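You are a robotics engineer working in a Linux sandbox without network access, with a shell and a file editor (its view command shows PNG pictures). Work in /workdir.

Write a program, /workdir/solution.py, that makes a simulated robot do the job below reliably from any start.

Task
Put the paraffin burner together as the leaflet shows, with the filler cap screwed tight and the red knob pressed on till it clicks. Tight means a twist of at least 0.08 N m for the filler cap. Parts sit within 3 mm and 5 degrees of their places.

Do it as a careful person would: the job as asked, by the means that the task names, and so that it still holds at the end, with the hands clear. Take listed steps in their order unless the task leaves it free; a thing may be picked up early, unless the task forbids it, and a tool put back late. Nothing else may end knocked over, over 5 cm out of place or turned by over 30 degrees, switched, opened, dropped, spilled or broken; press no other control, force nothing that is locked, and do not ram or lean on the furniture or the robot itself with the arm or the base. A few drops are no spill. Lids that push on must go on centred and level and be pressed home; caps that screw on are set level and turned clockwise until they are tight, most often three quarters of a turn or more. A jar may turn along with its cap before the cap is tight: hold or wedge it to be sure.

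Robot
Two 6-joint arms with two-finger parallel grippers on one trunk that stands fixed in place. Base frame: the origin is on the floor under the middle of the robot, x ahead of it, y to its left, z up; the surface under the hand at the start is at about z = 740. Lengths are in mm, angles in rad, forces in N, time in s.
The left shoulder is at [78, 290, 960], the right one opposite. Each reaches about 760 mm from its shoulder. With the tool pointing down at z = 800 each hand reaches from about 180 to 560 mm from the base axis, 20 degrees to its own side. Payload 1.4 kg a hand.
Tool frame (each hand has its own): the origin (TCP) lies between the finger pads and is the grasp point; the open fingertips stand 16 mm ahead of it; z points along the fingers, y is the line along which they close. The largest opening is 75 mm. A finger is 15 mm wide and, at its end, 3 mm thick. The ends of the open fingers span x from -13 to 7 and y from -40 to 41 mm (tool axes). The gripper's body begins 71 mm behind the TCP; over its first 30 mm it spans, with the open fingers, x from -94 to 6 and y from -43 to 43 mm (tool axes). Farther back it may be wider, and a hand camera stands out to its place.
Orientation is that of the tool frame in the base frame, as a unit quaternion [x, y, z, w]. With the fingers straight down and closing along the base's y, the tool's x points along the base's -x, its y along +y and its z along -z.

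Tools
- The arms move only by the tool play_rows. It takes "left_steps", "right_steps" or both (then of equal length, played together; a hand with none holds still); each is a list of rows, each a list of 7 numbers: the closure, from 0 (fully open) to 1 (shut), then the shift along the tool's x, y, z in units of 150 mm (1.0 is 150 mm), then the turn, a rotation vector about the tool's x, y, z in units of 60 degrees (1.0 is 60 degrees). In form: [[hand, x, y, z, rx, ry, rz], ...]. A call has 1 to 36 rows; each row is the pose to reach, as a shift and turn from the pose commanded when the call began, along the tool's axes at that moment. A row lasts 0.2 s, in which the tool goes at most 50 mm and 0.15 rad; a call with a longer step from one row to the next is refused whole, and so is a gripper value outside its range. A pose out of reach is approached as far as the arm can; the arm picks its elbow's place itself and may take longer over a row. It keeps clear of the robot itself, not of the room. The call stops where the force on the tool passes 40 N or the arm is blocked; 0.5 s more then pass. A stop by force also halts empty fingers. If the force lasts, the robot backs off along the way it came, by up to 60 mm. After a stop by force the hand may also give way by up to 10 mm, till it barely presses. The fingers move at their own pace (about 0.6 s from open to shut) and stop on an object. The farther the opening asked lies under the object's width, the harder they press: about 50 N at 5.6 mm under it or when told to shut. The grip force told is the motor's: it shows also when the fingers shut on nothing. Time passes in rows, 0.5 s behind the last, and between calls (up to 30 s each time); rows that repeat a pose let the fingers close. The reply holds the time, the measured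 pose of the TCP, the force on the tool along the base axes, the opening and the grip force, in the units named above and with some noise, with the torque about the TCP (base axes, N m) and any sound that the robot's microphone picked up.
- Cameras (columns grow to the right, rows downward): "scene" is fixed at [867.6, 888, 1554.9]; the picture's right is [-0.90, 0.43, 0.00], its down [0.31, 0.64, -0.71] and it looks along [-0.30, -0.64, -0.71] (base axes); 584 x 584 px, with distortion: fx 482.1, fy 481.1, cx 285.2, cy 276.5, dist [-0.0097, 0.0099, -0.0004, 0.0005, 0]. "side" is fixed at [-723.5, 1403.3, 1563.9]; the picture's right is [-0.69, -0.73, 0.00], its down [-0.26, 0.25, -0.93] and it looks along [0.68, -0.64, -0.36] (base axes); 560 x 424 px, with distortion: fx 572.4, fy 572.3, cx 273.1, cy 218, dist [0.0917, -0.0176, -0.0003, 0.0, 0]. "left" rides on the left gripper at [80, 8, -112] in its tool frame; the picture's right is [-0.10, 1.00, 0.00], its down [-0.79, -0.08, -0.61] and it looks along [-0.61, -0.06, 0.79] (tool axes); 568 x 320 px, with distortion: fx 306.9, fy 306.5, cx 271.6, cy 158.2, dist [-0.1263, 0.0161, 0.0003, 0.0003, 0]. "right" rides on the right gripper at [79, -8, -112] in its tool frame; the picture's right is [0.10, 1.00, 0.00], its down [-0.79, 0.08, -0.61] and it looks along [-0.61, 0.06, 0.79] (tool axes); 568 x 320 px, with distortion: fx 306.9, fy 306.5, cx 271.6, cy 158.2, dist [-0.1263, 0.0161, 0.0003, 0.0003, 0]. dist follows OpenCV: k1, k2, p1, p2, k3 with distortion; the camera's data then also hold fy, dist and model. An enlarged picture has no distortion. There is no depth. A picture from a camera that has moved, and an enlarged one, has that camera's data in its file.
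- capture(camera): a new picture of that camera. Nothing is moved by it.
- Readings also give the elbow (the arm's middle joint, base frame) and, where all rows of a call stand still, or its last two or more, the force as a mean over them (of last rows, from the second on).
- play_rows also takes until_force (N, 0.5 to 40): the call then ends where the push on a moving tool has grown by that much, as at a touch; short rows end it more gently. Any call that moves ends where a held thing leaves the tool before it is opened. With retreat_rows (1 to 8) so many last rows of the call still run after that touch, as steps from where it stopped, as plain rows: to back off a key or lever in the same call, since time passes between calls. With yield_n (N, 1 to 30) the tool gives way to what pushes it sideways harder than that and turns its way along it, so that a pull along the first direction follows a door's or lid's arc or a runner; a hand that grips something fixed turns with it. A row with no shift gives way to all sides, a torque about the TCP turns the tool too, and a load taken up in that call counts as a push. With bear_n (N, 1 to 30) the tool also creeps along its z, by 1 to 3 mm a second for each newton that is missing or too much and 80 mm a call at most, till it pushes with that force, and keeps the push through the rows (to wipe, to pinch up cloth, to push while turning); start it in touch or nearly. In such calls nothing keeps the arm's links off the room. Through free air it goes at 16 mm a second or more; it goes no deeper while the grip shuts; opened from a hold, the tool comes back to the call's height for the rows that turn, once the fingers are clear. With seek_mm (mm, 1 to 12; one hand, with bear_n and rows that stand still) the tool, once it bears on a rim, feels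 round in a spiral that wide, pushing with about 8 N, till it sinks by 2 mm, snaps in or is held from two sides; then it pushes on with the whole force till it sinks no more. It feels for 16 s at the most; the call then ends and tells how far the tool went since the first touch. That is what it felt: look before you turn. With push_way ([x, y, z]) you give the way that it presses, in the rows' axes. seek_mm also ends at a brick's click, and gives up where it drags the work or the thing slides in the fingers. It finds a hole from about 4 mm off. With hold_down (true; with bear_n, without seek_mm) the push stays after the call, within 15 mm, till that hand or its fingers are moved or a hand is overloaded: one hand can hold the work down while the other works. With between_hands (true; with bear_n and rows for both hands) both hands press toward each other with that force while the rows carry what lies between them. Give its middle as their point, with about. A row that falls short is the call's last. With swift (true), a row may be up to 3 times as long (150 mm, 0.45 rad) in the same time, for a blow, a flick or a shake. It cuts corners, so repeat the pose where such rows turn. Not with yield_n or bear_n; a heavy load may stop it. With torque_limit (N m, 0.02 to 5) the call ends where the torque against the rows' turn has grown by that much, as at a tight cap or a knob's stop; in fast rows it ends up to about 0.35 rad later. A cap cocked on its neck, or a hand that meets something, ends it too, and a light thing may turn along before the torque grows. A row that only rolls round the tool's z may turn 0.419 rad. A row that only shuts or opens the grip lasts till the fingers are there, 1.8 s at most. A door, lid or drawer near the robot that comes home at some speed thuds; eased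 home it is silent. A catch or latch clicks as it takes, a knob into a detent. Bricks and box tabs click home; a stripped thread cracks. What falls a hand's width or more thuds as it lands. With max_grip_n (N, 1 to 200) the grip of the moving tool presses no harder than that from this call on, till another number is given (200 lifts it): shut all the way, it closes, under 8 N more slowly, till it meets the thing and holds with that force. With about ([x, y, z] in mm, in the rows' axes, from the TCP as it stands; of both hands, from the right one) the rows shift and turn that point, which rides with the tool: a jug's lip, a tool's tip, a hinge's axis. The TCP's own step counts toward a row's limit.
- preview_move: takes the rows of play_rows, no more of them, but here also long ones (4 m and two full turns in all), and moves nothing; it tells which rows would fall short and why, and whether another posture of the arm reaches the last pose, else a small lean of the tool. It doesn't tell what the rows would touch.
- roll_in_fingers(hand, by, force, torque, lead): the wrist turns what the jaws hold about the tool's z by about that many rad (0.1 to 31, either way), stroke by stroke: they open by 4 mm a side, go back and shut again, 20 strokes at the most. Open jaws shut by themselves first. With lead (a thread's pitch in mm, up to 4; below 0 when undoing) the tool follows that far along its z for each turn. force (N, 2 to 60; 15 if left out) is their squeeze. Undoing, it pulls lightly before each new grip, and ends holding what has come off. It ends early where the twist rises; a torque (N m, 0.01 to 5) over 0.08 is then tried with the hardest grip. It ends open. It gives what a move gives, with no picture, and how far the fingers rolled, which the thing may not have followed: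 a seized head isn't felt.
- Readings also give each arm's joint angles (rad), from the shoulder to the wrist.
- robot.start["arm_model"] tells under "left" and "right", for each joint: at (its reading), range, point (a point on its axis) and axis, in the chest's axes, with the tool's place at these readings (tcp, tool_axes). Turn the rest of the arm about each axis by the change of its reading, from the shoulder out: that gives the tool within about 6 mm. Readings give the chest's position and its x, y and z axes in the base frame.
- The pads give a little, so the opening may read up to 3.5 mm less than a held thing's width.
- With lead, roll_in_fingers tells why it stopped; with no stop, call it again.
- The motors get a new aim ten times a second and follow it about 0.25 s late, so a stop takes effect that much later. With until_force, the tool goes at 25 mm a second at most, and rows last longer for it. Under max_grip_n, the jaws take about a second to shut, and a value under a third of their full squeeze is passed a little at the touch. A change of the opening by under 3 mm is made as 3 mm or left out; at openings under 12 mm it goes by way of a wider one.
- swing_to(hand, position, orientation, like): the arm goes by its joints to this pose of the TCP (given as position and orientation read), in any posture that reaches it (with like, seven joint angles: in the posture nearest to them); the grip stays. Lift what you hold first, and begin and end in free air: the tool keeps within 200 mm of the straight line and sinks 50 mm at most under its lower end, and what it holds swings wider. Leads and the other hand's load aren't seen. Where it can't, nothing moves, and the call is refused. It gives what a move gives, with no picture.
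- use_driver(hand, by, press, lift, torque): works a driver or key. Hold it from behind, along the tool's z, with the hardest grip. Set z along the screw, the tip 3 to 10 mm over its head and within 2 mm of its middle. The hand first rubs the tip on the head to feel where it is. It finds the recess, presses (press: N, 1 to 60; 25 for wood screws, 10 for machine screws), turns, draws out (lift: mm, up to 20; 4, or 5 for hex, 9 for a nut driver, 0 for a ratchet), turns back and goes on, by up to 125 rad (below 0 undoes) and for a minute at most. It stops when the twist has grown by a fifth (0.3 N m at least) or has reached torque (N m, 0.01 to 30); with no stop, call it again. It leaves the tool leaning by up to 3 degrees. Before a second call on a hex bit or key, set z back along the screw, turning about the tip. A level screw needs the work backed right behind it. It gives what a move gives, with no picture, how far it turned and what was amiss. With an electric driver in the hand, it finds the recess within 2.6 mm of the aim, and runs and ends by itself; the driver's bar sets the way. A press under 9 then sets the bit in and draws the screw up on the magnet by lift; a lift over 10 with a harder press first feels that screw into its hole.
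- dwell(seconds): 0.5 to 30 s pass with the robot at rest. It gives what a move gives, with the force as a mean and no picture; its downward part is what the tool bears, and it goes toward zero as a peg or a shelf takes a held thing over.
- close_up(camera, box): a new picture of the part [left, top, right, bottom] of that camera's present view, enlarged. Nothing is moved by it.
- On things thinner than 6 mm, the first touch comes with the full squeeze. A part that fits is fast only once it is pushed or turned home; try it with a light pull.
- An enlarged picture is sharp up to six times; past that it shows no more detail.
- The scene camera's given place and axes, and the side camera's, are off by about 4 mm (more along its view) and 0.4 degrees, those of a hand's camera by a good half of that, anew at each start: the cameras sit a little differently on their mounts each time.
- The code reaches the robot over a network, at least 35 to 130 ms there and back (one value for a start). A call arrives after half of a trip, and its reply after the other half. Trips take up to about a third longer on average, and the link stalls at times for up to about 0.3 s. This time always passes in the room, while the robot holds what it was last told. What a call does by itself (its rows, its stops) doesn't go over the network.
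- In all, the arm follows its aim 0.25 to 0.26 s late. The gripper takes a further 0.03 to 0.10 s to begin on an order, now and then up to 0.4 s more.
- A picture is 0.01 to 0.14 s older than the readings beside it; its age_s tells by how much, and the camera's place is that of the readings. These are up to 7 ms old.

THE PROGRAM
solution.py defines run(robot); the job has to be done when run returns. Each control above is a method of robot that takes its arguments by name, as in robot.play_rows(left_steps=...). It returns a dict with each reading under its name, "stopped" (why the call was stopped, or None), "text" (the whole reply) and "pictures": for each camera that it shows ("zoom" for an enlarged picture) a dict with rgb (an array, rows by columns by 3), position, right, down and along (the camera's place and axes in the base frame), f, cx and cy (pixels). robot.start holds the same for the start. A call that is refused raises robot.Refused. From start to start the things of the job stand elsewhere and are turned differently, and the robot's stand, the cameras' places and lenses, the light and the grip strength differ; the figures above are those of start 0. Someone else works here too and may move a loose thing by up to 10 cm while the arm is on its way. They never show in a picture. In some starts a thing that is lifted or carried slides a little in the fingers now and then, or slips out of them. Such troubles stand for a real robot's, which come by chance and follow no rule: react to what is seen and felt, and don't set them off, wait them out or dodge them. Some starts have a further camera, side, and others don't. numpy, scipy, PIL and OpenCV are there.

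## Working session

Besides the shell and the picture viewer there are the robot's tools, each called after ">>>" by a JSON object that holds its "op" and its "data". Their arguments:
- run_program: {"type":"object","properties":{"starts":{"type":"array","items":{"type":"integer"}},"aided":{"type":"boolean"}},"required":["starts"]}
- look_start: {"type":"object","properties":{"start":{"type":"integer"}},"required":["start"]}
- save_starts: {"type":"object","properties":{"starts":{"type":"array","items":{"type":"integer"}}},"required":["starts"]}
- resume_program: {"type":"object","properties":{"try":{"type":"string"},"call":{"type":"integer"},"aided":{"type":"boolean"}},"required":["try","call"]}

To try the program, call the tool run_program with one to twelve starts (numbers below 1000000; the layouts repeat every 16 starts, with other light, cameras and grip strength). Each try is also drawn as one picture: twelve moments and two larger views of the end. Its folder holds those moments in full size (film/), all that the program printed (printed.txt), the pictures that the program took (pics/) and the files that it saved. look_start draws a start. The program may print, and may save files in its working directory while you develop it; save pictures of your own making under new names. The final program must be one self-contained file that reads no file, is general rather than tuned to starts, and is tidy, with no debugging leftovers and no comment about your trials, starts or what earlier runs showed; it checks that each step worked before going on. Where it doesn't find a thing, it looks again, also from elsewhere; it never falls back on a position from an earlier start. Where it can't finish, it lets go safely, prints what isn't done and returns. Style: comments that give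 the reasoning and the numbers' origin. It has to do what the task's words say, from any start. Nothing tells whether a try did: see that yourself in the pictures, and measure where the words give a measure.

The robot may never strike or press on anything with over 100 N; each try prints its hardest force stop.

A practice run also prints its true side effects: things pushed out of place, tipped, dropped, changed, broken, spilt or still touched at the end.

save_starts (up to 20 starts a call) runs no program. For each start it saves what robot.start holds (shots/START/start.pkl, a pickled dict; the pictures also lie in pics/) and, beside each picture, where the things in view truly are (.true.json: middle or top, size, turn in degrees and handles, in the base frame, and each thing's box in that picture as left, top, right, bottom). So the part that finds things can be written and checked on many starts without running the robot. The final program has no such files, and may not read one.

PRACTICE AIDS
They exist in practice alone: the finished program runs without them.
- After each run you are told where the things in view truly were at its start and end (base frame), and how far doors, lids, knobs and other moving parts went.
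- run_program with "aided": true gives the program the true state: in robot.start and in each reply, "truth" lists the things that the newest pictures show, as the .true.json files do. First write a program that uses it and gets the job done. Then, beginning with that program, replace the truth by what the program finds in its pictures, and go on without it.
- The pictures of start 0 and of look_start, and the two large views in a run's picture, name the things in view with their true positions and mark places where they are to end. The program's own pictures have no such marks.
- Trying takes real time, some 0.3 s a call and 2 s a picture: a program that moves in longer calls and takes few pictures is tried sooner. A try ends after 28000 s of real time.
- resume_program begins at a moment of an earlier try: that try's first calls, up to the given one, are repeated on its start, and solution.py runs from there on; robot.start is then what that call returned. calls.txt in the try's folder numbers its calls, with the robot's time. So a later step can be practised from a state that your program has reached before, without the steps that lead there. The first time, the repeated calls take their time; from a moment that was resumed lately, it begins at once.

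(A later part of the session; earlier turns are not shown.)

```bash
cd /workdir && cat src/d_cal.py src/e_arm.py
```

```text
# ---------------------------------------------------------------- calibration

class Calibration:
    """What the readings don't know, by least squares over sightings of the tank from the hands.

    Unknowns: sixteen errors of each arm (see Arm.posture, footing and mount), the table's z, and x, y and turn of the
    tank for each place where it has stood.
    """
    PLAY = np.radians([0.16, 0.04, 0.04, 0.06, 0.06, 0.06])      # the gears' play, new at every pose
    # The task's figures: some mm and 2 to 6 degrees at the hand (mostly the wrist's), 0.2 degrees at the camera.
    ARM_DOUBT = np.r_[np.radians([0.8] * 3 + [3.0] * 3), [12] * 3, 0.012, np.radians([0.4] * 3 + [0.25] * 3)]
    SURPRISE = 30.0       # a cost that six degrees of freedom all but never reach by chance

    def __init__(self):
        self.x = np.r_[np.zeros(32), TABLE]
        self.sightings, self.places, self.cost = [], [], 0.0      # places: which one each sighting shows; -1 if false

    @property
    def table(self):
        return self.x[32]

    def tank(self, place=None, x=None):
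        x = self.x if x is None else x
        at = 33 + 3 * (max(self.places) if place is None else place)
        return pose(x[[at, at + 1, 32]], yawed(x[at + 2]))

    def count(self, arm):
        return sum(s[0] is arm and place >= 0 for s, place in zip(self.sightings, self.places))

    def linearise(self):
        """For each sighting: the tank's pose by it, how that changes with the arms' errors, and its weight."""
        out = []
        for arm, readings, seen, cov in self.sightings:
            P, J = arm.camera(readings) @ seen, np.zeros((6, 32))
            J[:, arm.slots] = np.transpose([twist_between(P, arm.camera(readings, step) @ seen) / step.max()
                                            for step in np.diag(self.ARM_DOUBT / 20)])
            play = J[:, arm.slots][:, :6] * self.PLAY
            out.append((P, J, np.linalg.inv(play @ play.T + cov / 4 + spread(0.5, 0.05, 0.05))))
        return out

    def solve(self, linear, places):
        """Cost and unknowns if the sightings show these places."""
        x = np.r_[self.x[:33], np.zeros(3 * max(places) + 3)]
        expected = np.r_[np.zeros(32), TABLE, np.zeros(len(x) - 33)]
        prior = np.r_[self.ARM_DOUBT, self.ARM_DOUBT, 3.0, np.full(len(x) - 33, 1e6)] ** -2.0
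        used = [(*terms, place) for terms, place in zip(linear, places) if place >= 0]
        for P, _, _, place in used:
            x[33 + 3 * place:36 + 3 * place] = P[0, 3], P[1, 3], heading_of(P[:, 0])
        H, g, cost = np.diag(prior), prior * (expected - x), prior @ (expected - x) ** 2
        for P, by_arms, W, place in used:
            miss, J = twist_between(P, self.tank(place, x)), np.c_[by_arms, np.zeros((6, len(x) - 32))]
            J[:3, [33 + 3 * place, 34 + 3 * place, 32]], J[3:, 35 + 3 * place] = -P[:3, :3].T, -P[2, :3]
            H, g, cost = H + J.T @ W @ J, g + J.T @ W @ miss, cost + miss @ W @ miss
        step = np.linalg.solve(H, g)
        return cost - step @ g + self.SURPRISE * (0.6 * max(places) + places.count(-1)), x + step

    def update(self, arm, seen, cov):
        """Take in the tank's pose in the frame of an arm's camera; False if it can't be right."""
        self.sightings.append((arm, arm.readings, seen, cov))
        linear, places = self.linearise(), self.places + [max(self.places + [0])]
        if self.solve(linear, places)[0] > self.cost + 0.5 * self.SURPRISE:
            # The tank may have been moved before one of the last sightings, or one of them may be false.
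            choices = [places]
            for k in range(len(places))[-8:]:
                choices.append(places[:k] + [max(places[:k] + [-1]) + 1] * (len(places) - k))
                choices.append(places[:k] + [-1] + places[k + 1:])
            places = min((c for c in choices if max(c) >= 0), key=lambda choice: self.solve(linear, choice)[0])
        self.places, self.x = places, self.solve(linear, places)[1]
        self.cost, self.x = self.solve(self.linearise(), places)
        return places[-1] >= 0


# ---------------------------------------------------------------- the arms

# A finger's cross sections (z, far x, near x, thickness) in the tool's frame, as pictures of it show them.
FINGER = np.array([(16, -3, 5, 3), (0, -13, 6, 5), (-20, -27, 6, 13), (-45, -55, 6, 25), (-57, -70, 6, 27)])
OPEN = 75.0
# The edges of the open fingers that the hand's own camera sees, from their tips back.
JAWS = Shape(lines=[np.r_[a, b] * [1, side, 1, 1, side, 1] for side in (1, -1) for edge in (
    [(-10.8, 37.5, 8), (-25, 37.5, -12), (-32.6, 37.5, -25)], [(6.4, 38, 14.5), (6.4, 39.5, 14.5)],
    [(7.4, 40.2, 13), (7.4, 41.3, 0), (7.4, 45.2, -15), (7.4, 51.2, -30), (7.4, 61, -54)]) for a, b in zip(edge, edge[1:])])
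STRAIGHT = FOREARM_BEND + 0.16    # the elbow's angle at which, for all one knows, it may be read as straight
BENT = 0.95       # with the elbow straighter than this (rad) the hand's scatter and the calibration's errors grow
STIFFNESS = np.array([80.0, 80, 80, 10, 10, 10])      # N m per rad: the joints' give against the force readings


def hand_hulls(width):
    """Corners of the convex pieces of fingers, body, wrist and camera, in the tool's frame."""
    sections = np.vstack([FINGER, (-71, -94, 6, 29)])
    hulls = [[(x, side * (width / 2 + y), z) for z, x0, x1, t in sections[k:k + 2] for x in (x0, x1) for y in (0, t)]
             for side in (1, -1) for k in range(len(FINGER))]
    rest = block((-94, -66, -90), (6, 66, -68)) + block((-80, -36, -205), (-8, 36, -90)) + block((-8, -27, -140), (107, 27, -102))
    return np.vstack([hulls, rest.boxes()])


def hand_balls(width):
    """Balls (x, y, z, radius) in the tool's frame that cover fingers, body, wrist and camera."""
    balls = []
    for z in (15, 8, 0, -9, -18, -27, -36, -45, -57):
        x0, x1, t = (np.interp(-z, -FINGER[:, 0], FINGER[:, k]) for k in (1, 2, 3))
        for side in (1, -1):
            balls += [(x, side * (width / 2 + 1), z, 1) for x in np.linspace(x0 + 1, x1 - 1, int((x1 - x0) / 12) + 2)]
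            balls += [(x, side * (width / 2 + y * t - 1), z, 1) for x, y in ((x1 - 1, 1), ((x0 + x1) / 2, 0.7))]
    span = max(43, width / 2 + 27) - 8
    balls += [(x, y, -65, 8) for x in np.linspace(-86, -2, 7) for y in np.linspace(-span, span, 7)]
    balls += [(x, y, -88, 14) for x in (-80, -44, -8) for y in (-29, 0, 29)]
    balls += [(-HAND_OFFSET, 0, z, 36) for z in (-110, -140, -170)] + [(-80, 0, -110, 20)]
    balls += [(x, 0, -124, 14) for x in (0, 22, 44, 66)] + [(88, y, -121, 19) for y in (-8, 8)]
    return np.array(balls, float)


def zoom_box(lens, camera, points, border):
    """The box, in a camera's own pixels, that holds the points; six times is the most that shows more detail."""
    p = apply(inv(camera), points)
    depth = np.maximum(p[:, 2:], 30)
    xy = np.clip(p[:, :2] / depth, -1.3, 1.3)
    r2 = (xy ** 2).sum(1, keepdims=True)
    uv = xy * (1 + lens["dist"][0] * r2 + lens["dist"][1] * r2 ** 2) * lens["f"] + [lens["cx"], lens["cy"]]
    size = np.array(lens["rgb"].shape[1::-1], float)
    low = np.clip((uv - border * lens["f"] / depth).min(0), 0, size)
    high = np.clip((uv + border * lens["f"] / depth).max(0), 0, size)
    half = size / 2 * np.clip(((high - low) / size).max(), 1 / 6, 1)
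    centre = np.clip((low + high) / 2, half, size - half)
    return np.r_[centre - half, centre + half].tolist()


class Arm:
    """One arm, addressed in calibrated poses of the TCP. q stands for true joint angles, readings for the motors' own."""

    def __init__(self, robot, name, calibration):
        self.robot, self.name, self.calibration = robot, name, calibration
        self.chain = Chain(1 if name == "left" else -1)
        self.slots = slice(0, 16) if name == "left" else slice(16, 32)
        self.clicked = False
        self.read(robot.start)
        # The camera sits up to 7 mm from its given place; the open fingers in its picture show where.
        self.lens = robot.start["pictures"][name]
        view = View(self.lens)
        self.given_mount = view.T = inv(self.chain.tool(self.readings)) @ view.T
        self.seat = inv(locate([view], JAWS, np.eye(4), 12, spread(5, 0.01, 0.01)).T) @ view.T
        self.command = self.chain.tool(self.readings)     # rows count from the commanded pose, so it is kept track of
        self.in_step, self.stop = False, None
        self.opening, self.trim = OPEN, np.zeros(6)       # trim: what the joints gave to the load when last settled
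        self.load, self.hold = None, np.eye(4)            # the thing in the fingers and its pose in the tool's frame

    def read(self, reply):
        # The position is given more finely than the joint angles are.
        angles = np.delete(reply[self.name + "_joint angles"], 2)
        finer = self.chain.joints(pose(reply[self.name + "_position"], self.chain.tool(angles)[:3, :3]))
        self.readings = angles if finer is None or np.abs(finer - angles).max() > 0.005 else finer
        self.width = reply[self.name + "_width"]
        self.force = np.array(reply[self.name + "_contact_force"]) # DBG
        self.reply, self.clicked = reply, self.clicked or "snap" in reply["text"] or "click" in reply["text"]

    def errors(self, change=0.0):
        return self.calibration.x[self.slots] + change

    def posture(self, readings, change=0.0):
        """The true joint angles: each has its offset, and together they shift the hand, by about 0.125 rad each at most."""
        errors, (T, points, axes) = self.errors(change), self.chain.frames(readings)
        shift = np.linalg.solve(np.c_[np.cross(axes, T[:3, 3] - points), axes].T, np.r_[errors[6:9], 0, 0, 0])
        return readings + errors[:6] + shift / max(np.abs(shift).max() / (0.125 + errors[9]), 1)

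    def footing(self, change=0.0):
        """The slight tilt of the whole arm about its base."""
        return about(self.chain.base, rot(self.errors(change)[10:13]))

    def mount(self, change=0.0):
        """The camera's pose in the tool's frame; the fingers don't show a turn about themselves."""
        return pose(R=rot(self.errors(change)[13:])) @ self.seat

    def camera(self, readings, change=0.0):
        return self.footing(change) @ self.chain.tool(self.posture(readings, change)) @ self.mount(change)

    @property
    def q(self):
        return self.posture(self.readings)

    @property
    def T(self):
        return self.footing() @ self.chain.tool(self.q)

    @property
    def lag(self):
        return self.chain.joints(self.command) - self.readings

    def joints(self, T):
        q = self.chain.joints(inv(self.footing()) @ T)
        if q is None or q[2] < STRAIGHT:
            raise Trouble("the %s hand can't reach %s" % (self.name, T[:3, 3].round()))
        return q

    def readings_at(self, q, rounds=4):
        readings = q
        for _ in range(rounds):
            readings = readings + q - self.posture(readings)
        return readings

    def margin(self, T):
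        """Least distance (rad) to a joint's stop, as it is and as it is read, or to the straight elbow; negative out of reach."""
        q = self.chain.joints(inv(self.footing()) @ T)
        if q is None:
            return -1.0
        both = np.array([q, self.readings_at(q, 1)])
        return min((both - LIMITS[:, 0]).min(), (LIMITS[:, 1] - both).min(), (q[2] - STRAIGHT) / 2)

    def bearing(self, point):
        return heading_of(point[:2] - self.chain.base[:2])

    def balls(self, qs, local):
        """For each posture, the balls that ride with the tool and those of forearm and wrist, in the base frame."""
        out, footing = [], self.footing()
        for q in qs:
            T, (_, elbow, wrist, hand, motor) = self.chain.skeleton(q)
            points = np.vstack([apply(T, local[:, :3]), motor, elbow, (elbow + wrist) / 2, (elbow + 3 * wrist) / 4, wrist, hand])
            out.append(np.c_[apply(footing, points), np.r_[local[:, 3], 40, 60, 60, 55, 50, 45]])
        return np.array(out)

    def body(self, width=None):
        """Balls round the hand and what it carries, in the tool's frame."""
        balls = hand_balls(self.width if width is None else width)
        return np.vstack([balls, self.load.balls(self.hold)]) if self.load else balls

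    def bulk(self, q):
        """A few large balls round this arm, for the other one to keep clear of."""
        local = [(0, 0, 0, 45), (-15, 30, -45, 45), (-15, -30, -45, 45), (-60, 25, -70, 50), (-60, -25, -70, 50),
                 (-44, 0, -140, 45), (25, 0, -122, 30), (85, 0, -121, 30)]
        if self.load:
            local.append((*apply(self.hold, self.load.middle), self.load.size))
        balls = self.balls([q], np.array(local, float))[0]
        return np.vstack([balls, np.linspace([*self.chain.base, 60], balls[-5], 4, endpoint=False)])

    def play(self, commands, **options):
        """Run through commanded poses; tells whether the last one was got to."""
        closure = float(np.clip(1 - self.opening / OPEN, 0, 1))
        for first in range(0, len(commands), 36):
            batch = commands[first:first + 36]
            rows = [[closure] + (twist_between(self.command, T) / np.repeat([150, np.pi / 3], 3)).tolist() for T in batch]
            self.read(self.robot.play_rows(**{self.name + "_steps": rows}, **options))
            self.command = batch[-1]
            self.stop = self.reply["stopped"] or ("out of reach" if "out of reach" in self.reply["text"] else None)
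            if self.stop:
                self.command, self.in_step = self.chain.tool(self.q), False
                return False
        return True

    def steps(self, qs, stride, lag=0.0):
        """Commands along straight lines through postures, cut into rows of at most stride mm and 0.12 rad."""
        rows, A = [], self.command
        for q in qs:
            B = self.chain.tool(self.readings_at(q) + lag)
            d, w = B[:3, 3] - A[:3, 3], rotvec(A[:3, :3].T @ B[:3, :3])
            n = int(max(np.linalg.norm(d) / stride, np.linalg.norm(w) / 0.12)) + 1
            rows += [pose(A[:3, 3] + d * k / n, A[:3, :3] @ rot(w * k / n)) for k in range(1, n + 1)]
            A = B
        return rows

    def go(self, *poses, stride=12.0, lag=0.0):
        """Go through poses in straight lines; load and friction leave the joints behind, which lag can make up for."""
        return self.play(self.steps([self.joints(T) for T in poses], stride, lag))

    def settle(self, T, within):
        """Bring the tool to T, till the foot of its load (or the TCP) reads within so many mm of its place.

        Each joint sticks within 0.004 to 0.008 rad of its command. A dying sway about the foot frees them all, and they
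        come to rest in the middle of that band. Each try still scatters by half a mm, so the trim is the mean of all.
        """
        foot, lags = self.hold[:3, 3] if self.load else np.zeros(3), [self.trim]
        F = pose(apply(T, foot), yawed(self.bearing(T[:3, 3])))
        sway = [F @ pose(R=rot(around(0.02 * (1 - k / 12), 90 * k) @ [[1, 0, 0], [0, 0.6, 1]])) @ inv(F) @ T for k in range(13)]
        while len(lags) < 6 and self.go(*sway, lag=self.trim):
            lags.append(self.lag)
            self.trim, miss = np.mean(lags, 0), apply(self.T, foot) - apply(T, foot)
            say('      settle', miss, 'lag', self.lag * 1000)
            if np.hypot(*miss[:2]) < within and abs(miss[2]) < 1.5 + within:
                return

    def approach(self, T):
        """Come to rest near T, and learn the trim there."""
        self.trim = self.lag * bool(self.load)
        self.settle(T, np.inf)
        self.trim = self.lag

    def yielding(self, force):
        """How far the joints' commands must lie beyond them to press down with this force (N)."""
        T, points, axes = self.chain.frames(self.q)
        return -force * np.cross(axes, T[:3, 3] - points)[:, 2] / 1000 / STIFFNESS

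    def sync(self):
        """Name the present pose outright, in free air: after a stop the robot's command isn't known."""
        for _ in range(0 if self.in_step else 4):
            T, like = self.chain.tool(self.readings), np.insert(self.readings, 2, 0).tolist()
            try:
                self.read(self.robot.swing_to(hand=self.name, position=T[:3, 3].tolist(), like=like,
                                              orientation=Rotation.from_matrix(T[:3, :3]).as_quat().tolist()))
            except self.robot.Refused:      # right at the limit of how near it may come to itself
                self.go(pose(10 * (UP + unit(T[:3, 3] - self.chain.base))) @ self.T)
            else:
                self.command, self.in_step = T, True
                return

    def fingers(self, opening, **options):
        self.opening = opening
        self.play([self.command] * 3, **options)

    def picture(self, points=None, border=8.0):
        """A view in the calibrated frame, enlarged to these points and border mm around them."""
        if points is None:
            view = View(self.robot.capture(camera=self.name)["pictures"][self.name])
        else:
            box = zoom_box(self.lens, self.camera(self.readings), points, border)
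            view = View(self.robot.close_up(camera=self.name, box=box)["pictures"]["zoom"])
        readings = self.chain.joints(view.T @ inv(self.given_mount))
        self.readings = self.readings if readings is None else readings
        view.T, view.arm, view.readings = self.camera(self.readings), self, self.readings
        return view
```

```bash
cd /workdir && cat src/f_room.py
```

```text
# ---------------------------------------------------------------- the room

PITCHES = np.radians([-25, -12, 0, 10, 20, 28, 36, 44, 52, 60, 68])
SWINGS = np.radians([0, 15, -15, 30, -30, 45, -45, 60, -60, 80, -80, 100, -100])


class Thing:
    """Something to keep clear of. colour is its tint against the table's."""

    def __init__(self, name, shape, colour=(0, 0, 0)):
        self.name, self.shape, self.colour = name, shape, np.array(colour)
        self.crisp = 0.7 if shape is STAND else 1.0       # the pot stand's creases are rounded, so fewer of them fit closely
        self.T = None         # its pose; None while it is in a hand, on the burner or missing
        self.missing, self.last = True, None      # last: the place to begin the search at
        self.leans, self.fallen = [0.0], False    # how it may be lying; whether it last was found other than upright

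    @property
    def round(self):
        return not len(self.shape.lines)

    def lose(self, place):
        self.T, self.missing, self.last = None, True, np.r_[place[:2], TABLE + 20]
        self.leans = np.radians([0, *RESTS.get(self.shape, ())])

    def rest(self, lean):
        """Its pose when it touches a floor at z = 0 at this lean, with its middle over the origin."""
        R, rings = rot([0, lean, 0]), self.shape.rings
        return pose([-R[0, 2] * self.height / 2, 0, (rings[:, 3:4] * abs(R[2, 0]) - rings[:, 4:] * R[2, 2]).max()], R)

    def unlike(self, views, T):
        """How far the colour at T is from its own; it seldom passes 1.5 for the thing itself."""
        if self.shape is LEG and lean_of(T):
            return 4 * (0.85 - np.mean(sorted(gleam(view, T) for view in views)[-2:]))
        miss = (tint(views, self.shape, T, TABLE) - self.colour) / ([0.25, 0.06, 0.06] + 0.15 * np.abs(self.colour))
        return float(np.fmin(np.linalg.norm(miss), 5))

    @property
    def corners(self):
        low, high = self.shape.boxes().min((0, 1)), self.shape.boxes().max((0, 1))
        return block(low, high).boxes()[0]

    @property
    def middle(self):
        return self.corners.mean(0)

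    @property
    def size(self):
        return np.linalg.norm(np.ptp(self.corners, axis=0)) / 2

    @property
    def height(self):
        return self.corners[-1, 2]

    def outline(self, T):
        """Points all over its edges."""
        return apply(T, self.shape.samples(np.array([1e3, 0, 1e3]), 15.0)[0])

    def balls(self, T):
        points = self.outline(T)
        return np.c_[points, np.full(len(points), 1.0)]


class Part(Thing):
    """A part of the burner.

    seat: where its foot belongs in the tank's frame; mouth: the height at which it first has to fit closely;
    grips: the point where it is pinched with the width there, and another if it is taken differently when it has fallen.
    """

    def __init__(self, name, shape, colour, seat, mouth, *grips):
        super().__init__(name, shape, colour)
        self.seat, self.mouth, self.grips = np.array(seat, float), mouth, grips
        self.slot = None      # a leg's place in the holder
        self.placed = self.done = False       # let go of on its seat; checked there
        self.snags = []

    @property
    def grip(self):
        return np.array(self.grips[-self.fallen][:3], float)

    @property
    def width(self):
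        return self.grips[-self.fallen][3]

    @property
    def opening(self):
        """The fingers' opening to take it."""
        return min(self.width + 22, OPEN)

    @property
    def ajar(self):
        """The fingers' opening to let it go."""
        return min(self.width + 12, OPEN)

    def snag(self, stage, arm, hold, why=""):
        """Note that a way of taking or of mounting it has failed."""
        self.snags.append((stage, arm, pitch_of(inv(hold))))
        return Trouble(why)

    def wariness(self, stage, arm, hold):
        """A cost that makes other holds, and then the other arm, look better with each failure."""
        return sum(5 if abs(pitch - pitch_of(inv(hold))) < 0.07 else 2 for *way, pitch in self.snags if way == [stage, arm])

    def fills(self, width):
        """Whether the fingers' opening is its own: the pads give by up to 3.5 mm, and the collar is a quarter thinner on top."""
        return max(0.7 * self.width - 3, 1.0) < width < self.width + 3

    def holds(self):
        """The ways to hold it: its poses in the tool's frame. The pot stand is taken by a fin, from either end."""
        headings = (0,) if self.round else (0, np.pi)
        return [inv(pinch(self.grip, heading, pitch, self.grip[2] > 25)) for pitch in PITCHES for heading in headings]

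    def slanted(self, pitch):
        """A hold for when it has fallen; by the very fingertips if it is thin, so that they clear the table."""
        return raised(inv(pinch(self.grip, 0, pitch, False)), max(9.5 - self.width / 2, 0))

    def makeshifts(self):
        """Holds that only serve to stand it elsewhere.

        Fallen, it may be taken at any angle to its axis. At the very end of the reach the fingertips go on its top edge,
        so that the camera under the hand clears the table.
        """
        if self.fallen:
            return [self.slanted(pitch) for pitch in np.radians(np.arange(-180, 180, 4))]
        point = self.grip if self.shape in (LEG, STAND) else (self.height - 4) * UP
        return [inv(pinch(point, 0, pitch, False)) for pitch in np.radians(np.arange(46, 80, 2))]


def pinch(point, heading, pitch, deep):
    """The tool's pose with point between the pads: near their tips, or where they are wider if deep."""
    R = tool_axes(heading, pitch)
    return pose(point - R @ ([-2.5, 0, 4.0] if deep else [0, 0, 10.5]), R)


def backed(T, distance):
    """T drawn back, halfway between up and along the fingers: straight up would be out of reach for far things."""
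    return pose(distance * unit(UP - T[:3, 2])) @ T


class Room:
    """What stands where, and ways through it."""
    CLEARANCE = 22.0      # on the way: the tool's lag and cut corners take up to half of it
    FRINGE = 110.0        # how far an arm may stick out of the ground that is known to be free of walls

    def __init__(self, arms, things):
        self.arms, self.things = arms, things
        self.floor = TABLE
        self.random = np.random.default_rng(0)
        self.ground = np.vstack([Thing("trunk", TRUNK).corners] + [arm.T[:3, 3] for arm in arms])[:, :2]
        self.ground = np.vstack([self.ground] + [arm.chain.base[:2] + [250, 0] for arm in arms])
        self.footprints, self.fence = [], ConvexHull(self.ground).equations

    def claim(self, points):
        """Where things stand there is no wall, nor between them and the robot."""
        self.footprints.append(points[:, :2])
        self.fence = ConvexHull(np.vstack([self.ground] + self.footprints)).equations

    def inland(self, points):
        """How far points are inside the ground that is known to be table: all that things have been seen to stand on."""
        sides = ConvexHull(np.vstack(self.footprints)).equations
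        return -(points[..., :2] @ sides[:, :2].T + sides[:, 2]).max(-1)

    def beyond(self, points):
        return (points[:, :2] @ self.fence[:, :2].T + self.fence[:, 2]).max(1)

    def other(self, arm):
        return self.arms[arm is self.arms[0]]

    def distances(self, points, radii, skip=()):
        """From balls to the unknown room, the table, the robot's trunk and each thing: one row for each of these."""
        rows = [self.FRINGE - self.beyond(points), points[:, 2] - self.floor, TRUNK.distance(points)]
        for thing in self.things:
            if thing.T is not None and thing not in skip:
                local = apply(inv(thing.T), points)
                rows.append(np.linalg.norm(local - thing.middle, axis=1) - thing.size)
                near = rows[-1] - radii < 40
                rows[-1][near] = thing.shape.distance(local[near])
        return np.array(rows) - radii

    def space(self, points, part):
        """From points to all that stands round a part. Asked as for balls, since distances are only exact within 40 mm."""
        return self.distances(points, 150, [part])[2:].min(0) + 150

    def vacant(self, thing, T):
        """Whether a thing could be at T without standing on another's ground."""
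        foot = thing.outline(T)[:, :2]
        # What has fallen may have come to rest against something.
        foot = np.vstack([foot + shrink * (foot.mean(0) - foot) for shrink in (0.15 * bool(lean_of(T)), 0.5)])
        points = np.vstack([np.c_[foot, np.full(len(foot), TABLE + z)] for z in (2.5, 20, 90)])
        return self.distances(points, 0, [thing])[3:].min() > 1.5

    def gaps(self, arm, qs, body, skip=(), alone=False, other_q=None):
        """Clearance of an arm from each obstacle (rows; the other arm's is the last) in each posture (columns)."""
        balls = arm.balls(qs, body)
        points, radii = balls[..., :3].reshape(-1, 3), balls[..., 3].ravel()
        # The robot refuses to bring a hand within 45 mm of the line from its own shoulder to its elbow.
        hand, upper = balls[..., :3] - arm.chain.base, balls[:, -5:-4, :3] - arm.chain.base
        own = np.linalg.norm(hand - upper * np.clip((hand * upper).sum(2, keepdims=True) / UPPER_ARM ** 2, 0, 1), axis=2) - 45
        own[:, -5:] = np.inf
        rows = np.vstack([self.distances(points, radii, skip), own.ravel() - radii])
        if not alone:
            bulk = self.other(arm).bulk(self.other(arm).q if other_q is None else other_q)
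            rows = np.vstack([rows, (cdist(points, bulk[:, :3]) - bulk[:, 3]).min(1) - radii - 20])
        return rows.reshape(len(rows), len(qs), -1).min(2)

    def risk(self, arm, poses, body, skip=()):
        """A cost for poses that come near obstacles or the ends of the reach; infinite if they won't do."""
        margin = min(map(arm.margin, poses))
        if margin < 0.015:
            return np.inf
        qs = [arm.joints(T) for T in poses]
        gaps = self.gaps(arm, qs, body, skip, alone=True).min(1)
        if gaps.min() < 0.5:
            return np.inf
        # The steep terms keep plans so far from these bounds that they still work with the hold as it turns out.
        return ((6 * np.exp(-gaps / 5) + 15 * np.exp(-gaps / 1.5)).sum() + 4 * np.exp(-gaps[0] / 30)
                + 4 * np.exp(-margin / 0.07) + 20 * np.exp(-margin / 0.025) + 8 * max(BENT - qs[0][2], 0))

    def in_sight(self, arm, eye, point, skip=()):
        """Whether nothing, the other arm included, stands between a camera and what is within 35 mm of a point."""
        other, way = self.other(arm), unit(eye - point)
        line = point + way * np.arange(min(35 / np.hypot(*way[:2]), 70), np.linalg.norm(eye - point), 5)[:, None]
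        balls = other.balls([other.q], hand_balls(other.width))[0]
        return (self.distances(line, np.zeros(len(line)), skip)[2:].min() > 2
                and (cdist(line, balls[:, :3]) - balls[:, 3]).min() > 8)

    @staticmethod
    def between(a, b):
        """Postures from a to b, about 20 mm apart: no joint is more than 700 mm from the hand."""
        n = int(np.linalg.norm((b - a) * [600, 600, 500, 300, 220, 180]) / 20) + 1
        return a + (b - a) * np.linspace(0, 1, n + 1)[:, None]

    def route(self, arm, goal, body, clearance):
        """Postures along a short free way to the goal, through random ones where needed; None if there is none."""
        ends = [arm.T, goal]
        poses = ends + [raised(T, up) for T in ends for up in (30, 60, 110)] + [backed(T, d) for T in ends for d in (40, 90)]
        leans = [(wrap(facing(T) - arm.bearing(T[:3, 3])), pitch_of(T)) for T in ends]
        for u in self.random.uniform(-0.1, 1.1, 250):
            p = (1 - u) * ends[0][:3, 3] + u * goal[:3, 3] + self.random.normal([0, 0, 70], [70, 70, 60])
            swing, pitch = (1 - u) * np.array(leans[0]) + u * np.array(leans[1]) + self.random.normal(0, 0.2, 2)
            poses.append(pose(p, tool_axes(arm.bearing(p) + swing, pitch)))
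        qs = np.array([arm.q, arm.joints(goal)] + [arm.joints(T) for T in poses[2:] if arm.margin(T) > 0.06])
        gaps = self.gaps(arm, qs, body).T[:, :, None]
        keep = (gaps.min((1, 2)) > clearance) | (np.arange(len(qs)) < 2)
        qs, gaps = qs[keep], gaps[keep]
        weighted = qs * [450, 450, 400, 250, 180, 120]
        cost, checked = cdist(weighted, weighted) + 25, set()
        for _ in range(300):
            before = dijkstra(cost, indices=0, return_predecessors=True)[1]
            if before[1] < 0:
                break
            path = [1]
            while path[0]:
                path.insert(0, before[path[0]])
            for i, j in zip(path, path[1:]):
                if (i, j) not in checked:
                    leg = self.between(qs[i], qs[j])
                    # Next to an end that is closer than the clearance, it is enough to be drawing away.
                    ramp = clearance / 7 * np.arange(len(leg)) - 1
                    need = np.minimum(np.minimum(gaps[i] + ramp, gaps[j] + ramp[::-1]), clearance)
                    if (self.gaps(arm, leg, body) < need).any():
                        cost[i, j] = cost[j, i] = np.inf
                        break
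                    checked.add((i, j))
            else:
                return [q for i, j in zip(path, path[1:]) for q in [*self.between(qs[i], qs[j])[1:], qs[j]]]
        return None
```

```bash
cd /workdir && cat src/g_eyes.py
```

```text
# ---------------------------------------------------------------- looking

def spins(step, span=np.pi):
    """Turns about z, step apart, to both sides."""
    return [pose(R=yawed(a)) for a in np.arange(-int(span / step), int(span / step) + 1) * step]


def make_parts():
    """The parts in the leaflet's order. Seats and grips follow from the shapes; the tints were measured in pictures."""
    return [Part("knob", KNOB, (-0.55, 0.88, 0.05), (*SPINDLE, 61), 72.3, (0, 0, 11.5, 25.8), (0, 0, 8.5, 25.8)),
            Part("filler cap", CAP, (-0.8, -0.05, 0.15), (*NECK, 57), 69, (0, 0, 11, 31.6), (0, 0, 8, 31.6)),
            Part("wick", WICK, (-0.25, 0, 0), (0, 0, 55), 94, (0, 0, 30, 38)),
            Part("collar", COLLAR, (-0.72, 0.11, -0.5), (0, 0, 55), 99, (0, 0, 13, 59.6)),
            Part("narrow tube", NARROW, (-0.65, 0.06, 0), (0, 0, 95), 103, (0, 0, 48, 29.4)),
            Part("wide tube", WIDE, (-0.35, 0, 0.02), (0, 0, 83), 91, (0, 0, 62, 50.8)),
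            Part("jacket", JACKET, (-1.1, -0.02, 0.09), (0, 0, 77), 163, (0, 0, 62, 59.6)),
            Part("spreader", SPREADER, (-0.55, 0.03, 0.08), (0, 0, 151), 161, (0, 0, 23.5, 14), (0, 0, 11, 40)),
            *[Part("leg", LEG, (-0.2, 0, 0), (*socket, 55), 79, (0, 0, 106, 12.8)) for socket in SOCKETS],
            Part("pot stand", STAND, (-1.08, -0.03, 0.11), (0, 0, 180), 193, (48, 0, 15, 5.3))]


class Lookout:
    """Both arms with what they know of the table: travelling and looking."""
    # Where each hand looks for things, as heading (outward) and distance from its base; the later laps only if need be.
    LAPS = [{"left": [(-0.6, 400), (0.1, 400), (0.8, 400)], "right": [(-0.65, 400), (-0.1, 400)]},
            {"left": [(1.5, 420), (1.5, 150), (0.7, 200), (-0.2, 200)], "right": [(-0.5, 240), (-0.1, 600), (-0.6, 640)]},
            {"left": [(-0.6, 650), (0.0, 650), (0.6, 620), (2.1, 330)], "right": [(0.1, 300), (-1.0, 450)]}]
    TANK_SUPPORT = 0.28       # 0.32 to 0.6 of its edges fit where it is, up to 0.22 elsewhere
    SUPPORT = 0.32            # for the other things, 0.4 to 0.8 and up to 0.25

    def __init__(self, robot):
        self.robot, self.calibration = robot, Calibration()
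        self.arms = [Arm(robot, name, self.calibration) for name in ("left", "right")]
        self.tank, self.leaflet, self.parts = Thing("tank", TANK), Thing("leaflet", LEAFLET), make_parts()
        self.holder = Thing("leg holder", HOLDER, (-0.2, 0.1, -0.13))
        self.legs = [part for part in self.parts if part.shape is LEG]
        for leg, slot in zip(self.legs, SLOTS):
            leg.slot, leg.missing = slot, False       # they are found with their holder
        self.room = Room(self.arms, [self.tank, self.leaflet, self.holder] + self.parts)
        self.album = []       # wide views of the table, for a search

    def look(self, arm, points=None, border=8.0, sought=()):
        """A view from a hand, with both hands masked and all things but those sought known to hide what is behind them."""
        view, other = arm.picture(points, border), self.room.other(arm)
        joints, ball = other.chain.skeleton(other.q)[1], 40 * unit(lattice(1.8, 1) + 1e-6)
        for corners in [*TRUNK.boxes()] + [np.vstack([a + ball, b + ball]) for a, b in zip(joints, joints[1:])]:
            view.mask(corners)
        for each in self.arms:
            for hull in hand_hulls(each.width)[:-2 if each is arm else None]:
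                view.mask(apply(each.T, hull), 2.0 if each is arm else 3.0)
            if each.load and each.load not in sought:
                view.hiders[each.load] = each.T @ each.hold
        view.hiders.update({thing: thing.T for thing in self.room.things if thing.T is not None and thing not in sought})
        if len(sought) == 1 and sought[0] in self.legs and sought[0].missing:
            view.blank()      # any straight edge could pass for a lying leg's
        return view

    def park(self, arm, room_left=lambda q: 99):
        """Out of the way, high by its own shoulder: ahead of it, or as far to its side as leaves the other arm room."""
        headings = arm.chain.side * np.array([0.1, 0.5, 0.9, 1.3])
        places = [pose(arm.chain.base + yawed(h) @ [out, 0, up], tool_axes(h, pitch))
                  for h in headings for out, up, pitch in ((235, 65, 0.15), (215, 130, 0.4))]
        places = [T for T in places if self.room.gaps(arm, [arm.joints(T)], arm.body()).min() > self.room.CLEARANCE]
        places.sort(key=lambda T: -min(room_left(arm.joints(T)), 70))
        return any(self.travel(arm, T, polite=False) for T in places[:3])

    def travel(self, arm, goal, opening=None, polite=True):
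        """Go to a pose by a free way; the other arm makes room if need be. False if there is no way."""
        if arm.margin(goal) < 0.01:
            return False
        other, q = self.room.other(arm), arm.joints(goal)
        body = arm.body() if opening is None else np.vstack([arm.body(), arm.body(opening)])

        def room_left(other_q):
            return self.room.gaps(arm, [q], body, other_q=other_q)[-1, 0]
        # The last try goes at half the speed, and so can pass things at half the distance.
        for apart, pace in ((40, 1.0), (10, 1.0), (10, 0.5)) if polite else ((10, 1.0),):
            arm.sync()
            way = self.room.route(arm, goal, body, pace * self.room.CLEARANCE) if room_left(other.q) > apart else None
            if way:
                arm.opening = arm.opening if opening is None else opening
                if arm.play(arm.steps(way, 30 * pace)):
                    return True
                if arm.stop != "out of reach":
                    raise Trouble("the %s arm was stopped on its way: %s" % (arm.name, arm.stop))
            if apart > 10 and not other.load:
                self.park(other, room_left)
        return False

    def face(self, arm, point, swing, pitch, distance, skip=()):
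        """Bring a hand's camera to see a point, as nearly as can be at this swing, pitch and distance."""
        grid = np.meshgrid(np.arange(-6, 7) * 0.2, np.arange(-2, 8) * 0.15, np.arange(150, 700, 35))
        choices = np.stack(grid, -1).reshape(-1, 3)
        cost = np.linalg.norm((choices - [swing, pitch, distance]) / [0.5, 0.3, 90], axis=1)
        body, lens, tries = arm.body(), arm.mount()[:3, 3], 0
        for s, p, d in choices[np.argsort(cost)]:
            R = tool_axes(arm.bearing(point) + s, p)
            # 24 degrees off the tool's axis is the middle of what the fingers leave free.
            T = pose(point - R @ (lens + d * np.array([-np.sin(0.42), 0, np.cos(0.42)])), R)
            if (arm.margin(T) > 0.08 and arm.joints(T)[2] > BENT and self.room.gaps(arm, [arm.joints(T)], body).min() > 30
                    and self.room.in_sight(arm, apply(T, lens), point, skip)):
                tries += 1
                if self.travel(arm, T, None if arm.load else OPEN, polite=False):
                    return True
                if tries > 4:
                    break
        return False

    def face_table(self, arm, heading, distance):
        point = np.r_[arm.chain.base[:2] + distance * yawed(heading * arm.chain.side)[:2, 0], TABLE + 20]
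        return self.face(arm, point, 0, 0.15, 450, self.room.things)

    def spot_tank(self, arm, centre, reach):
        """Seek the tank within reach mm of centre, with no trust in the calibration; a view of it and its fit there.

        Its creases are faint and the pot stand's rings look much like them, so its green outline is sought first.
        """
        wide, heights = self.look(arm, sought=self.room.things), [pose(z * UP) for z in (-40, -20, 0, 20, 40)]
        found = sweep([wide.green()], TANK_ROUGH, np.r_[centre[:2], TABLE], reach, 3.0, heights)
        for _, T in best_apart(found, 120, 2):
            view = self.look(arm, apply(T, Thing("", TANK).corners), 25, self.room.things)
            green, away = view.green(), T[:3, 3] - view.T[:3, 3]
            variants = [pose(s * away, rot(w)) for s in (-0.1, 0, 0.1) for w in lattice([0.09, 0.09, 0], 0.05)]
            T = locate([green], TANK_ROUGH, pose(T[:3, 3]), 24, spread(20, 4, 0.01), variants, 3.0, 4).T
            tilts = [about(55 * UP, rot(w)) for w in lattice([0.05, 0.05, 0], 0.05)]
            fit = locate([view], self.tank.shape, T, 6, spread(20, 4, 10), [a @ b for a in tilts for b in spins(0.07)], 3.0, 4)
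            note("spot tank", [view], [(TANK, fit.T)], fit.support, fit.count)
            if fit.support > self.TANK_SUPPORT and fit.count > 150:
                return view, fit
        return None, None

    def sight_tank(self, arm):
        """Measure the tank from where a hand is, for the calibration; also where it has been moved to."""
        known, fit = self.tank.T is not None, None
        if known and self.calibration.count(arm):
            view = self.look(arm, self.tank.outline(self.tank.T), 30, [self.tank])
            fit = locate([view], self.tank.shape, self.tank.T, 27, spread(30, 5, 10), spins(0.05, 0.06), 3.0)
            note("cal", [view], [(TANK, fit.T)], fit.support, fit.count)
        if not (fit and fit.support > self.TANK_SUPPORT and fit.count > 150):
            view, fit = self.spot_tank(arm, *((self.tank.T[:3, 3], 220) if known else (arm.T[:3, 3], 650)))
        if fit:
            # The sockets look the same from three sides; only neck and spindle tell these apart.
            fit = max((refine([view], self.tank.shape, fit.T @ V, fit.T @ V, spread(20, 4, 10)) for V in spins(2 * np.pi / 3)),
                      key=lambda each: (each.support - 0.3) * each.count)
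        if not (fit and self.calibration.update(arm, inv(view.T) @ fit.T, fit.cov)):
            return False
        self.tank.T, self.tank.missing = self.calibration.tank(), False
        DBG.setdefault('sightings', []).append((arm.name, arm.readings, arm.seat, inv(view.T) @ fit.T, fit.cov))
        self.room.claim(self.tank.outline(self.tank.T))
        say("tank", self.tank.T[:3, 3], heading_of(self.tank.T[:, 0]), self.calibration.places, self.calibration.cost)
        return True

    def calibrate(self):
        """Each hand sees the tank from several sides; that gives its joints' offsets."""
        self.room.floor = TABLE + 150     # over the legs, the tallest parts, for as long as nothing is known
        if not any(self.sight_tank(arm) for arm in self.arms):
            places = [(arm, place) for lap in self.LAPS for arm in self.arms for place in lap[arm.name]]
            if not any(self.face_table(arm, *place) and self.sight_tank(arm) for arm, place in places):
                raise Trouble("the tank is nowhere to be seen")
        for arm in self.arms:
            for view in ((0, 0.3, 290), (0.8, 0.2, 290), (0, 0.75, 380), (-0.8, 0.2, 290), (0, -0.1, 260)):
                if self.face(arm, apply(self.tank.T, [0, 0, 60]), *view, [self.tank]) and self.sight_tank(arm):
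                    self.album.append(self.look(arm))
            self.park(arm)

    @staticmethod
    def match(view, thing, T, reach, turn, either_end=False):
        """The best fit of a thing that rests on the table within reach mm and turn rad of T."""
        lean, grain = lean_of(T), np.clip(reach / 15, 0.8, 1.5)
        axes, pivot, eye = rot([0, -lean, 0]), thing.middle * bool(lean), apply(inv(T), view.T[:3, 3])
        free = thing.round and abs(T[2, 2]) > 0.9       # a turn wouldn't show
        turns = [about(pivot, axes @ V[:3, :3] @ axes.T) for V in spins(grain / min(thing.size, 50), 0 if free else turn)]
        # With the elbow nearly straight, the hand can be 12 mm nearer or farther than it reads.
        shares = lattice([max(12 / np.linalg.norm(eye), 0.03), 0, 0], 0.025)[:, 0]
        variants = [pose(eye * share) @ V for share in shares for V in turns]
        if either_end:
            variants += [V @ pose(R=yawed(np.pi)) for V in variants]
        tilt = [0.3, 3.0] if lean and not free else 1.0 if thing.shape is LEG else 0.3
        cov = spread([reach, reach, 5.0], tilt, 0.01 if free else 20 + 57 * turn, pivot, axes)
        fit = locate([view], thing.shape, T, [reach, reach, 0], cov, variants, grain, 5, axes)
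        return fit if fit.count >= 30 else Fit(T)

    def measure(self, arm, thing, T, reach, turn=0.06, hidden=None):
        """A thing's pose within reach mm and turn rad of T; None if it isn't there, hidden if that place can't be seen."""
        inside = [leg for leg in self.legs if thing is self.holder and leg.slot is not None]
        whole = Thing(thing.name, sum((LEG.at(*leg.slot) for leg in inside), thing.shape))
        view = self.look(arm, whole.outline(T), reach + 4, [thing] + inside)
        if len(view.edges(whole.shape, T, 2.0)[0]) < 45:
            note("hidden " + thing.name, [view], [(whole.shape, T)])
            return hidden
        fit = self.match(view, whole, T, reach, turn, 0 < len(inside) < 3)
        note("see " + thing.name, [view], [(whole.shape, fit.T)], fit.support, fit.count, thing.unlike([view], fit.T), fit.T[:3, 3] - T[:3, 3], reach)
        if fit.support < self.SUPPORT * thing.crisp:
            return None
        return fit.T if thing.shape is LEG and not lean_of(T) else level(fit.T)

    def how_it_lies(self, arm, part, point):
        """The pose of a part that may have tumbled, near a point that the hand faces; None if it isn't there.

        Its outline is much the same end for end, so that is settled by two more looks from the sides.
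        """
        ground = pose([*point[:2], self.calibration.table])
        views = [self.look(arm, [point], part.size + 25, [part])]
        fits = [self.match(views[0], part, ground @ V @ part.rest(lean), 25, np.pi / 5) for lean in part.leans
                for V in spins(2 * np.pi / 5, np.pi * (0 < lean < 3))]
        best = max(fits, key=lambda fit: fit.support * self.room.vacant(part, level(fit.T)))
        note("lies " + part.name, views, [(part.shape, best.T)], best.support, np.degrees(lean_of(best.T)), part.unlike(views, best.T), np.array([f.support for f in fits]), [f.count for f in fits])
        if best.support < self.SUPPORT or part.shape is LEG and part.unlike(views, best.T) > 1.5:
            return None
        views += [self.look(arm, part.outline(best.T), 12, [part]) for swing in (1.0, -1.0)
                  if self.face(arm, apply(best.T, part.middle), swing, 0.4, 220 + part.size)]
        poses = [level(best.T), level(best.T) @ about(part.middle, rot([0, np.pi, 0]))]
        poses = [T for T in poses if np.abs(part.leans - abs(lean_of(T))).min() < 0.3]
        fits = [[self.match(view, part, T, 5, 0.06) for view in views] for T in poses]
        # A mere straight edge can fit well, but only in one direction. A leg has little more, with its small ends.
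        least = 0.04 if part.shape is LEG else 0.15
        scores = [np.mean([fit.support for fit in each]) * (np.mean([fit.weakest for fit in each]) > least) for each in fits]
        for each in fits: note("ends " + part.name, views, [(part.shape, each[1 % len(each)].T)], np.array([f.support for f in each]), np.array(scores))
        return poses[np.argmax(scores)] if max(scores, default=0) > self.SUPPORT else None

    def found(self, thing, T):
        """Note that a thing rests on the table at T."""
        thing.T = raised(T, self.calibration.table + thing.rest(lean_of(T))[2, 3] - T[2, 3])
        thing.missing, thing.fallen = False, bool(lean_of(T))
        self.room.claim(thing.outline(T))
        for leg in self.legs:
            if thing is self.holder and leg.slot is not None:
                leg.T = thing.T @ pose(leg.slot)

    def brush_up(self):
        """Bring the album up to date with the calibration and with what is known to stand in front of what."""
        for view in self.album:
            view.T, view.cache = view.arm.camera(view.readings), {}
            view.hiders.update({thing: thing.T for thing in self.room.things if thing.T is not None})
            if self.leaflet.T is not None:
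                view.mask(apply(self.leaflet.T, PAGE), 3.0)

    def find_leaflet(self):
        """It faces the robot from behind the tank; it is only sought so as not to be knocked over."""
        centre = self.tank.T[:3, 3]
        variants = [pose(R=yawed(heading_of(centre) - np.pi / 2)) @ V for V in spins(0.08, 0.9)]
        found = [guess for guess in best_apart(sweep(self.album, LEAFLET, centre, 500, 8.0, variants), 100, 20)
                 if self.room.vacant(self.leaflet, guess[1])]
        cov = spread([15, 15, 1], 0.1, 4)
        fits = [(score, refine(self.album, LEAFLET, T, T, cov, (12, 8, 5, 3, 2), 6.0)) for score, T in found[:4]]
        score, fit = max(fits, key=lambda pair: pair[0] + pair[1].support, default=(0, Fit(None)))
        say("leaflet", [(round(s, 2), round(f.support, 2), f.T[:2, 3].round()) for s, f in fits])
        if score + fit.support > 0.5:
            self.leaflet.T, self.leaflet.missing = level(fit.T), False
            note("leaflet", sorted(self.album, key=lambda v: -len(v.edges(LEAFLET, fit.T, 6.0)[0]))[:2], [(LEAFLET, fit.T)])

    def find_in_holder(self, leg):
        """Whether a missing leg stands in a slot that was thought empty: one that slips as it is drawn out drops back."""
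        for slot in SLOTS if self.holder.T is not None else ():
            T = self.holder.T @ pose(slot)
            arm = min(self.arms, key=lambda arm: np.linalg.norm(T[:3, 3] - arm.chain.base))
            if (not any(each.slot is slot for each in self.legs) and self.face(arm, apply(T, leg.grip), 0, 0.4, 290)
                    and self.measure(arm, leg, T, 8) is not None):
                leg.T, leg.slot, leg.missing, leg.fallen = T, slot, False, False
                return True
        return False

    def find(self, thing, centre, reach):
        """Seek a thing in the album, by its edges and its colour; make sure of it from close by."""
        if thing in self.legs and self.find_in_holder(thing):
            return
        ways = [V @ thing.rest(lean) for lean in thing.leans for V in spins(min(6 / thing.size, 0.5), np.pi * (0 < lean < 3))]
        shape, grain, variants = {STAND: (STAND_RINGS, 4.0, ways), HOLDER: (HOLDER, 5.0, spins(0.2, 1.5))}.get(
            thing.shape, (thing.shape, 3.0, ways))
        for view in self.album if thing in self.legs else ():
            view.blank()
        found = sweep(self.album, shape, np.r_[centre[:2], self.calibration.table], reach, grain, variants)
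        found = [(score - 0.06 * thing.unlike(self.album, T), T) for score, T in best_apart(found, 8 * grain, 100, thing.middle)
                 if self.room.vacant(thing, T)]
        for score, T in best_apart(found, *((60, 7) if thing in self.legs else (30, 4)), thing.middle):
            point = apply(T, thing.middle)
            arms = sorted(self.arms, key=lambda arm: np.linalg.norm(point - arm.chain.base) + 1000 * bool(arm.load))
            say("guess", thing.name, score, point[:2], np.degrees(lean_of(T)))
            for arm in arms:
                if self.face(arm, point, 0, 0.3, 300 + thing.size):
                    T = (self.how_it_lies(arm, thing, point) if len(thing.leans) > 1 else
                         self.measure(arm, thing, T, 30, 0.3 if thing is self.holder else np.pi / 3))
                    if T is not None and self.room.vacant(thing, T):
                        return self.found(thing, T)
                    break

    def search(self):
        """Find all that is missing: round where it last was, then all over the table."""
        order = sorted([self.holder] + self.parts, key=lambda thing: -thing.size)     # small ones may pass for bits of large ones
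        self.room.floor = self.calibration.table + 150
        for thing in order:
            if thing.missing and thing.last is not None:
                for arm in self.arms:
                    for swing in (-0.6, 0, 0.6) if np.linalg.norm(thing.last - arm.chain.base) < 850 else ():
                        if self.face(arm, thing.last, swing, 0.2, 420, self.room.things):
                            self.album.append(self.look(arm))
                    self.park(arm)
                self.brush_up()
                self.find(thing, thing.last, 260)      # what falls can bounce that far
            thing.last = None
        for lap in self.LAPS:
            if any(thing.missing for thing in order):
                for arm in self.arms:
                    self.album += [self.look(arm) for place in lap[arm.name] if self.face_table(arm, *place)]
                    self.park(arm)
                if self.leaflet.missing:
                    self.brush_up()
                    self.find_leaflet()
                for thing in order:
                    if thing.missing:
                        self.brush_up()
                        self.find(thing, AHEAD, 750)
        self.room.floor, self.album = self.calibration.table, []
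```

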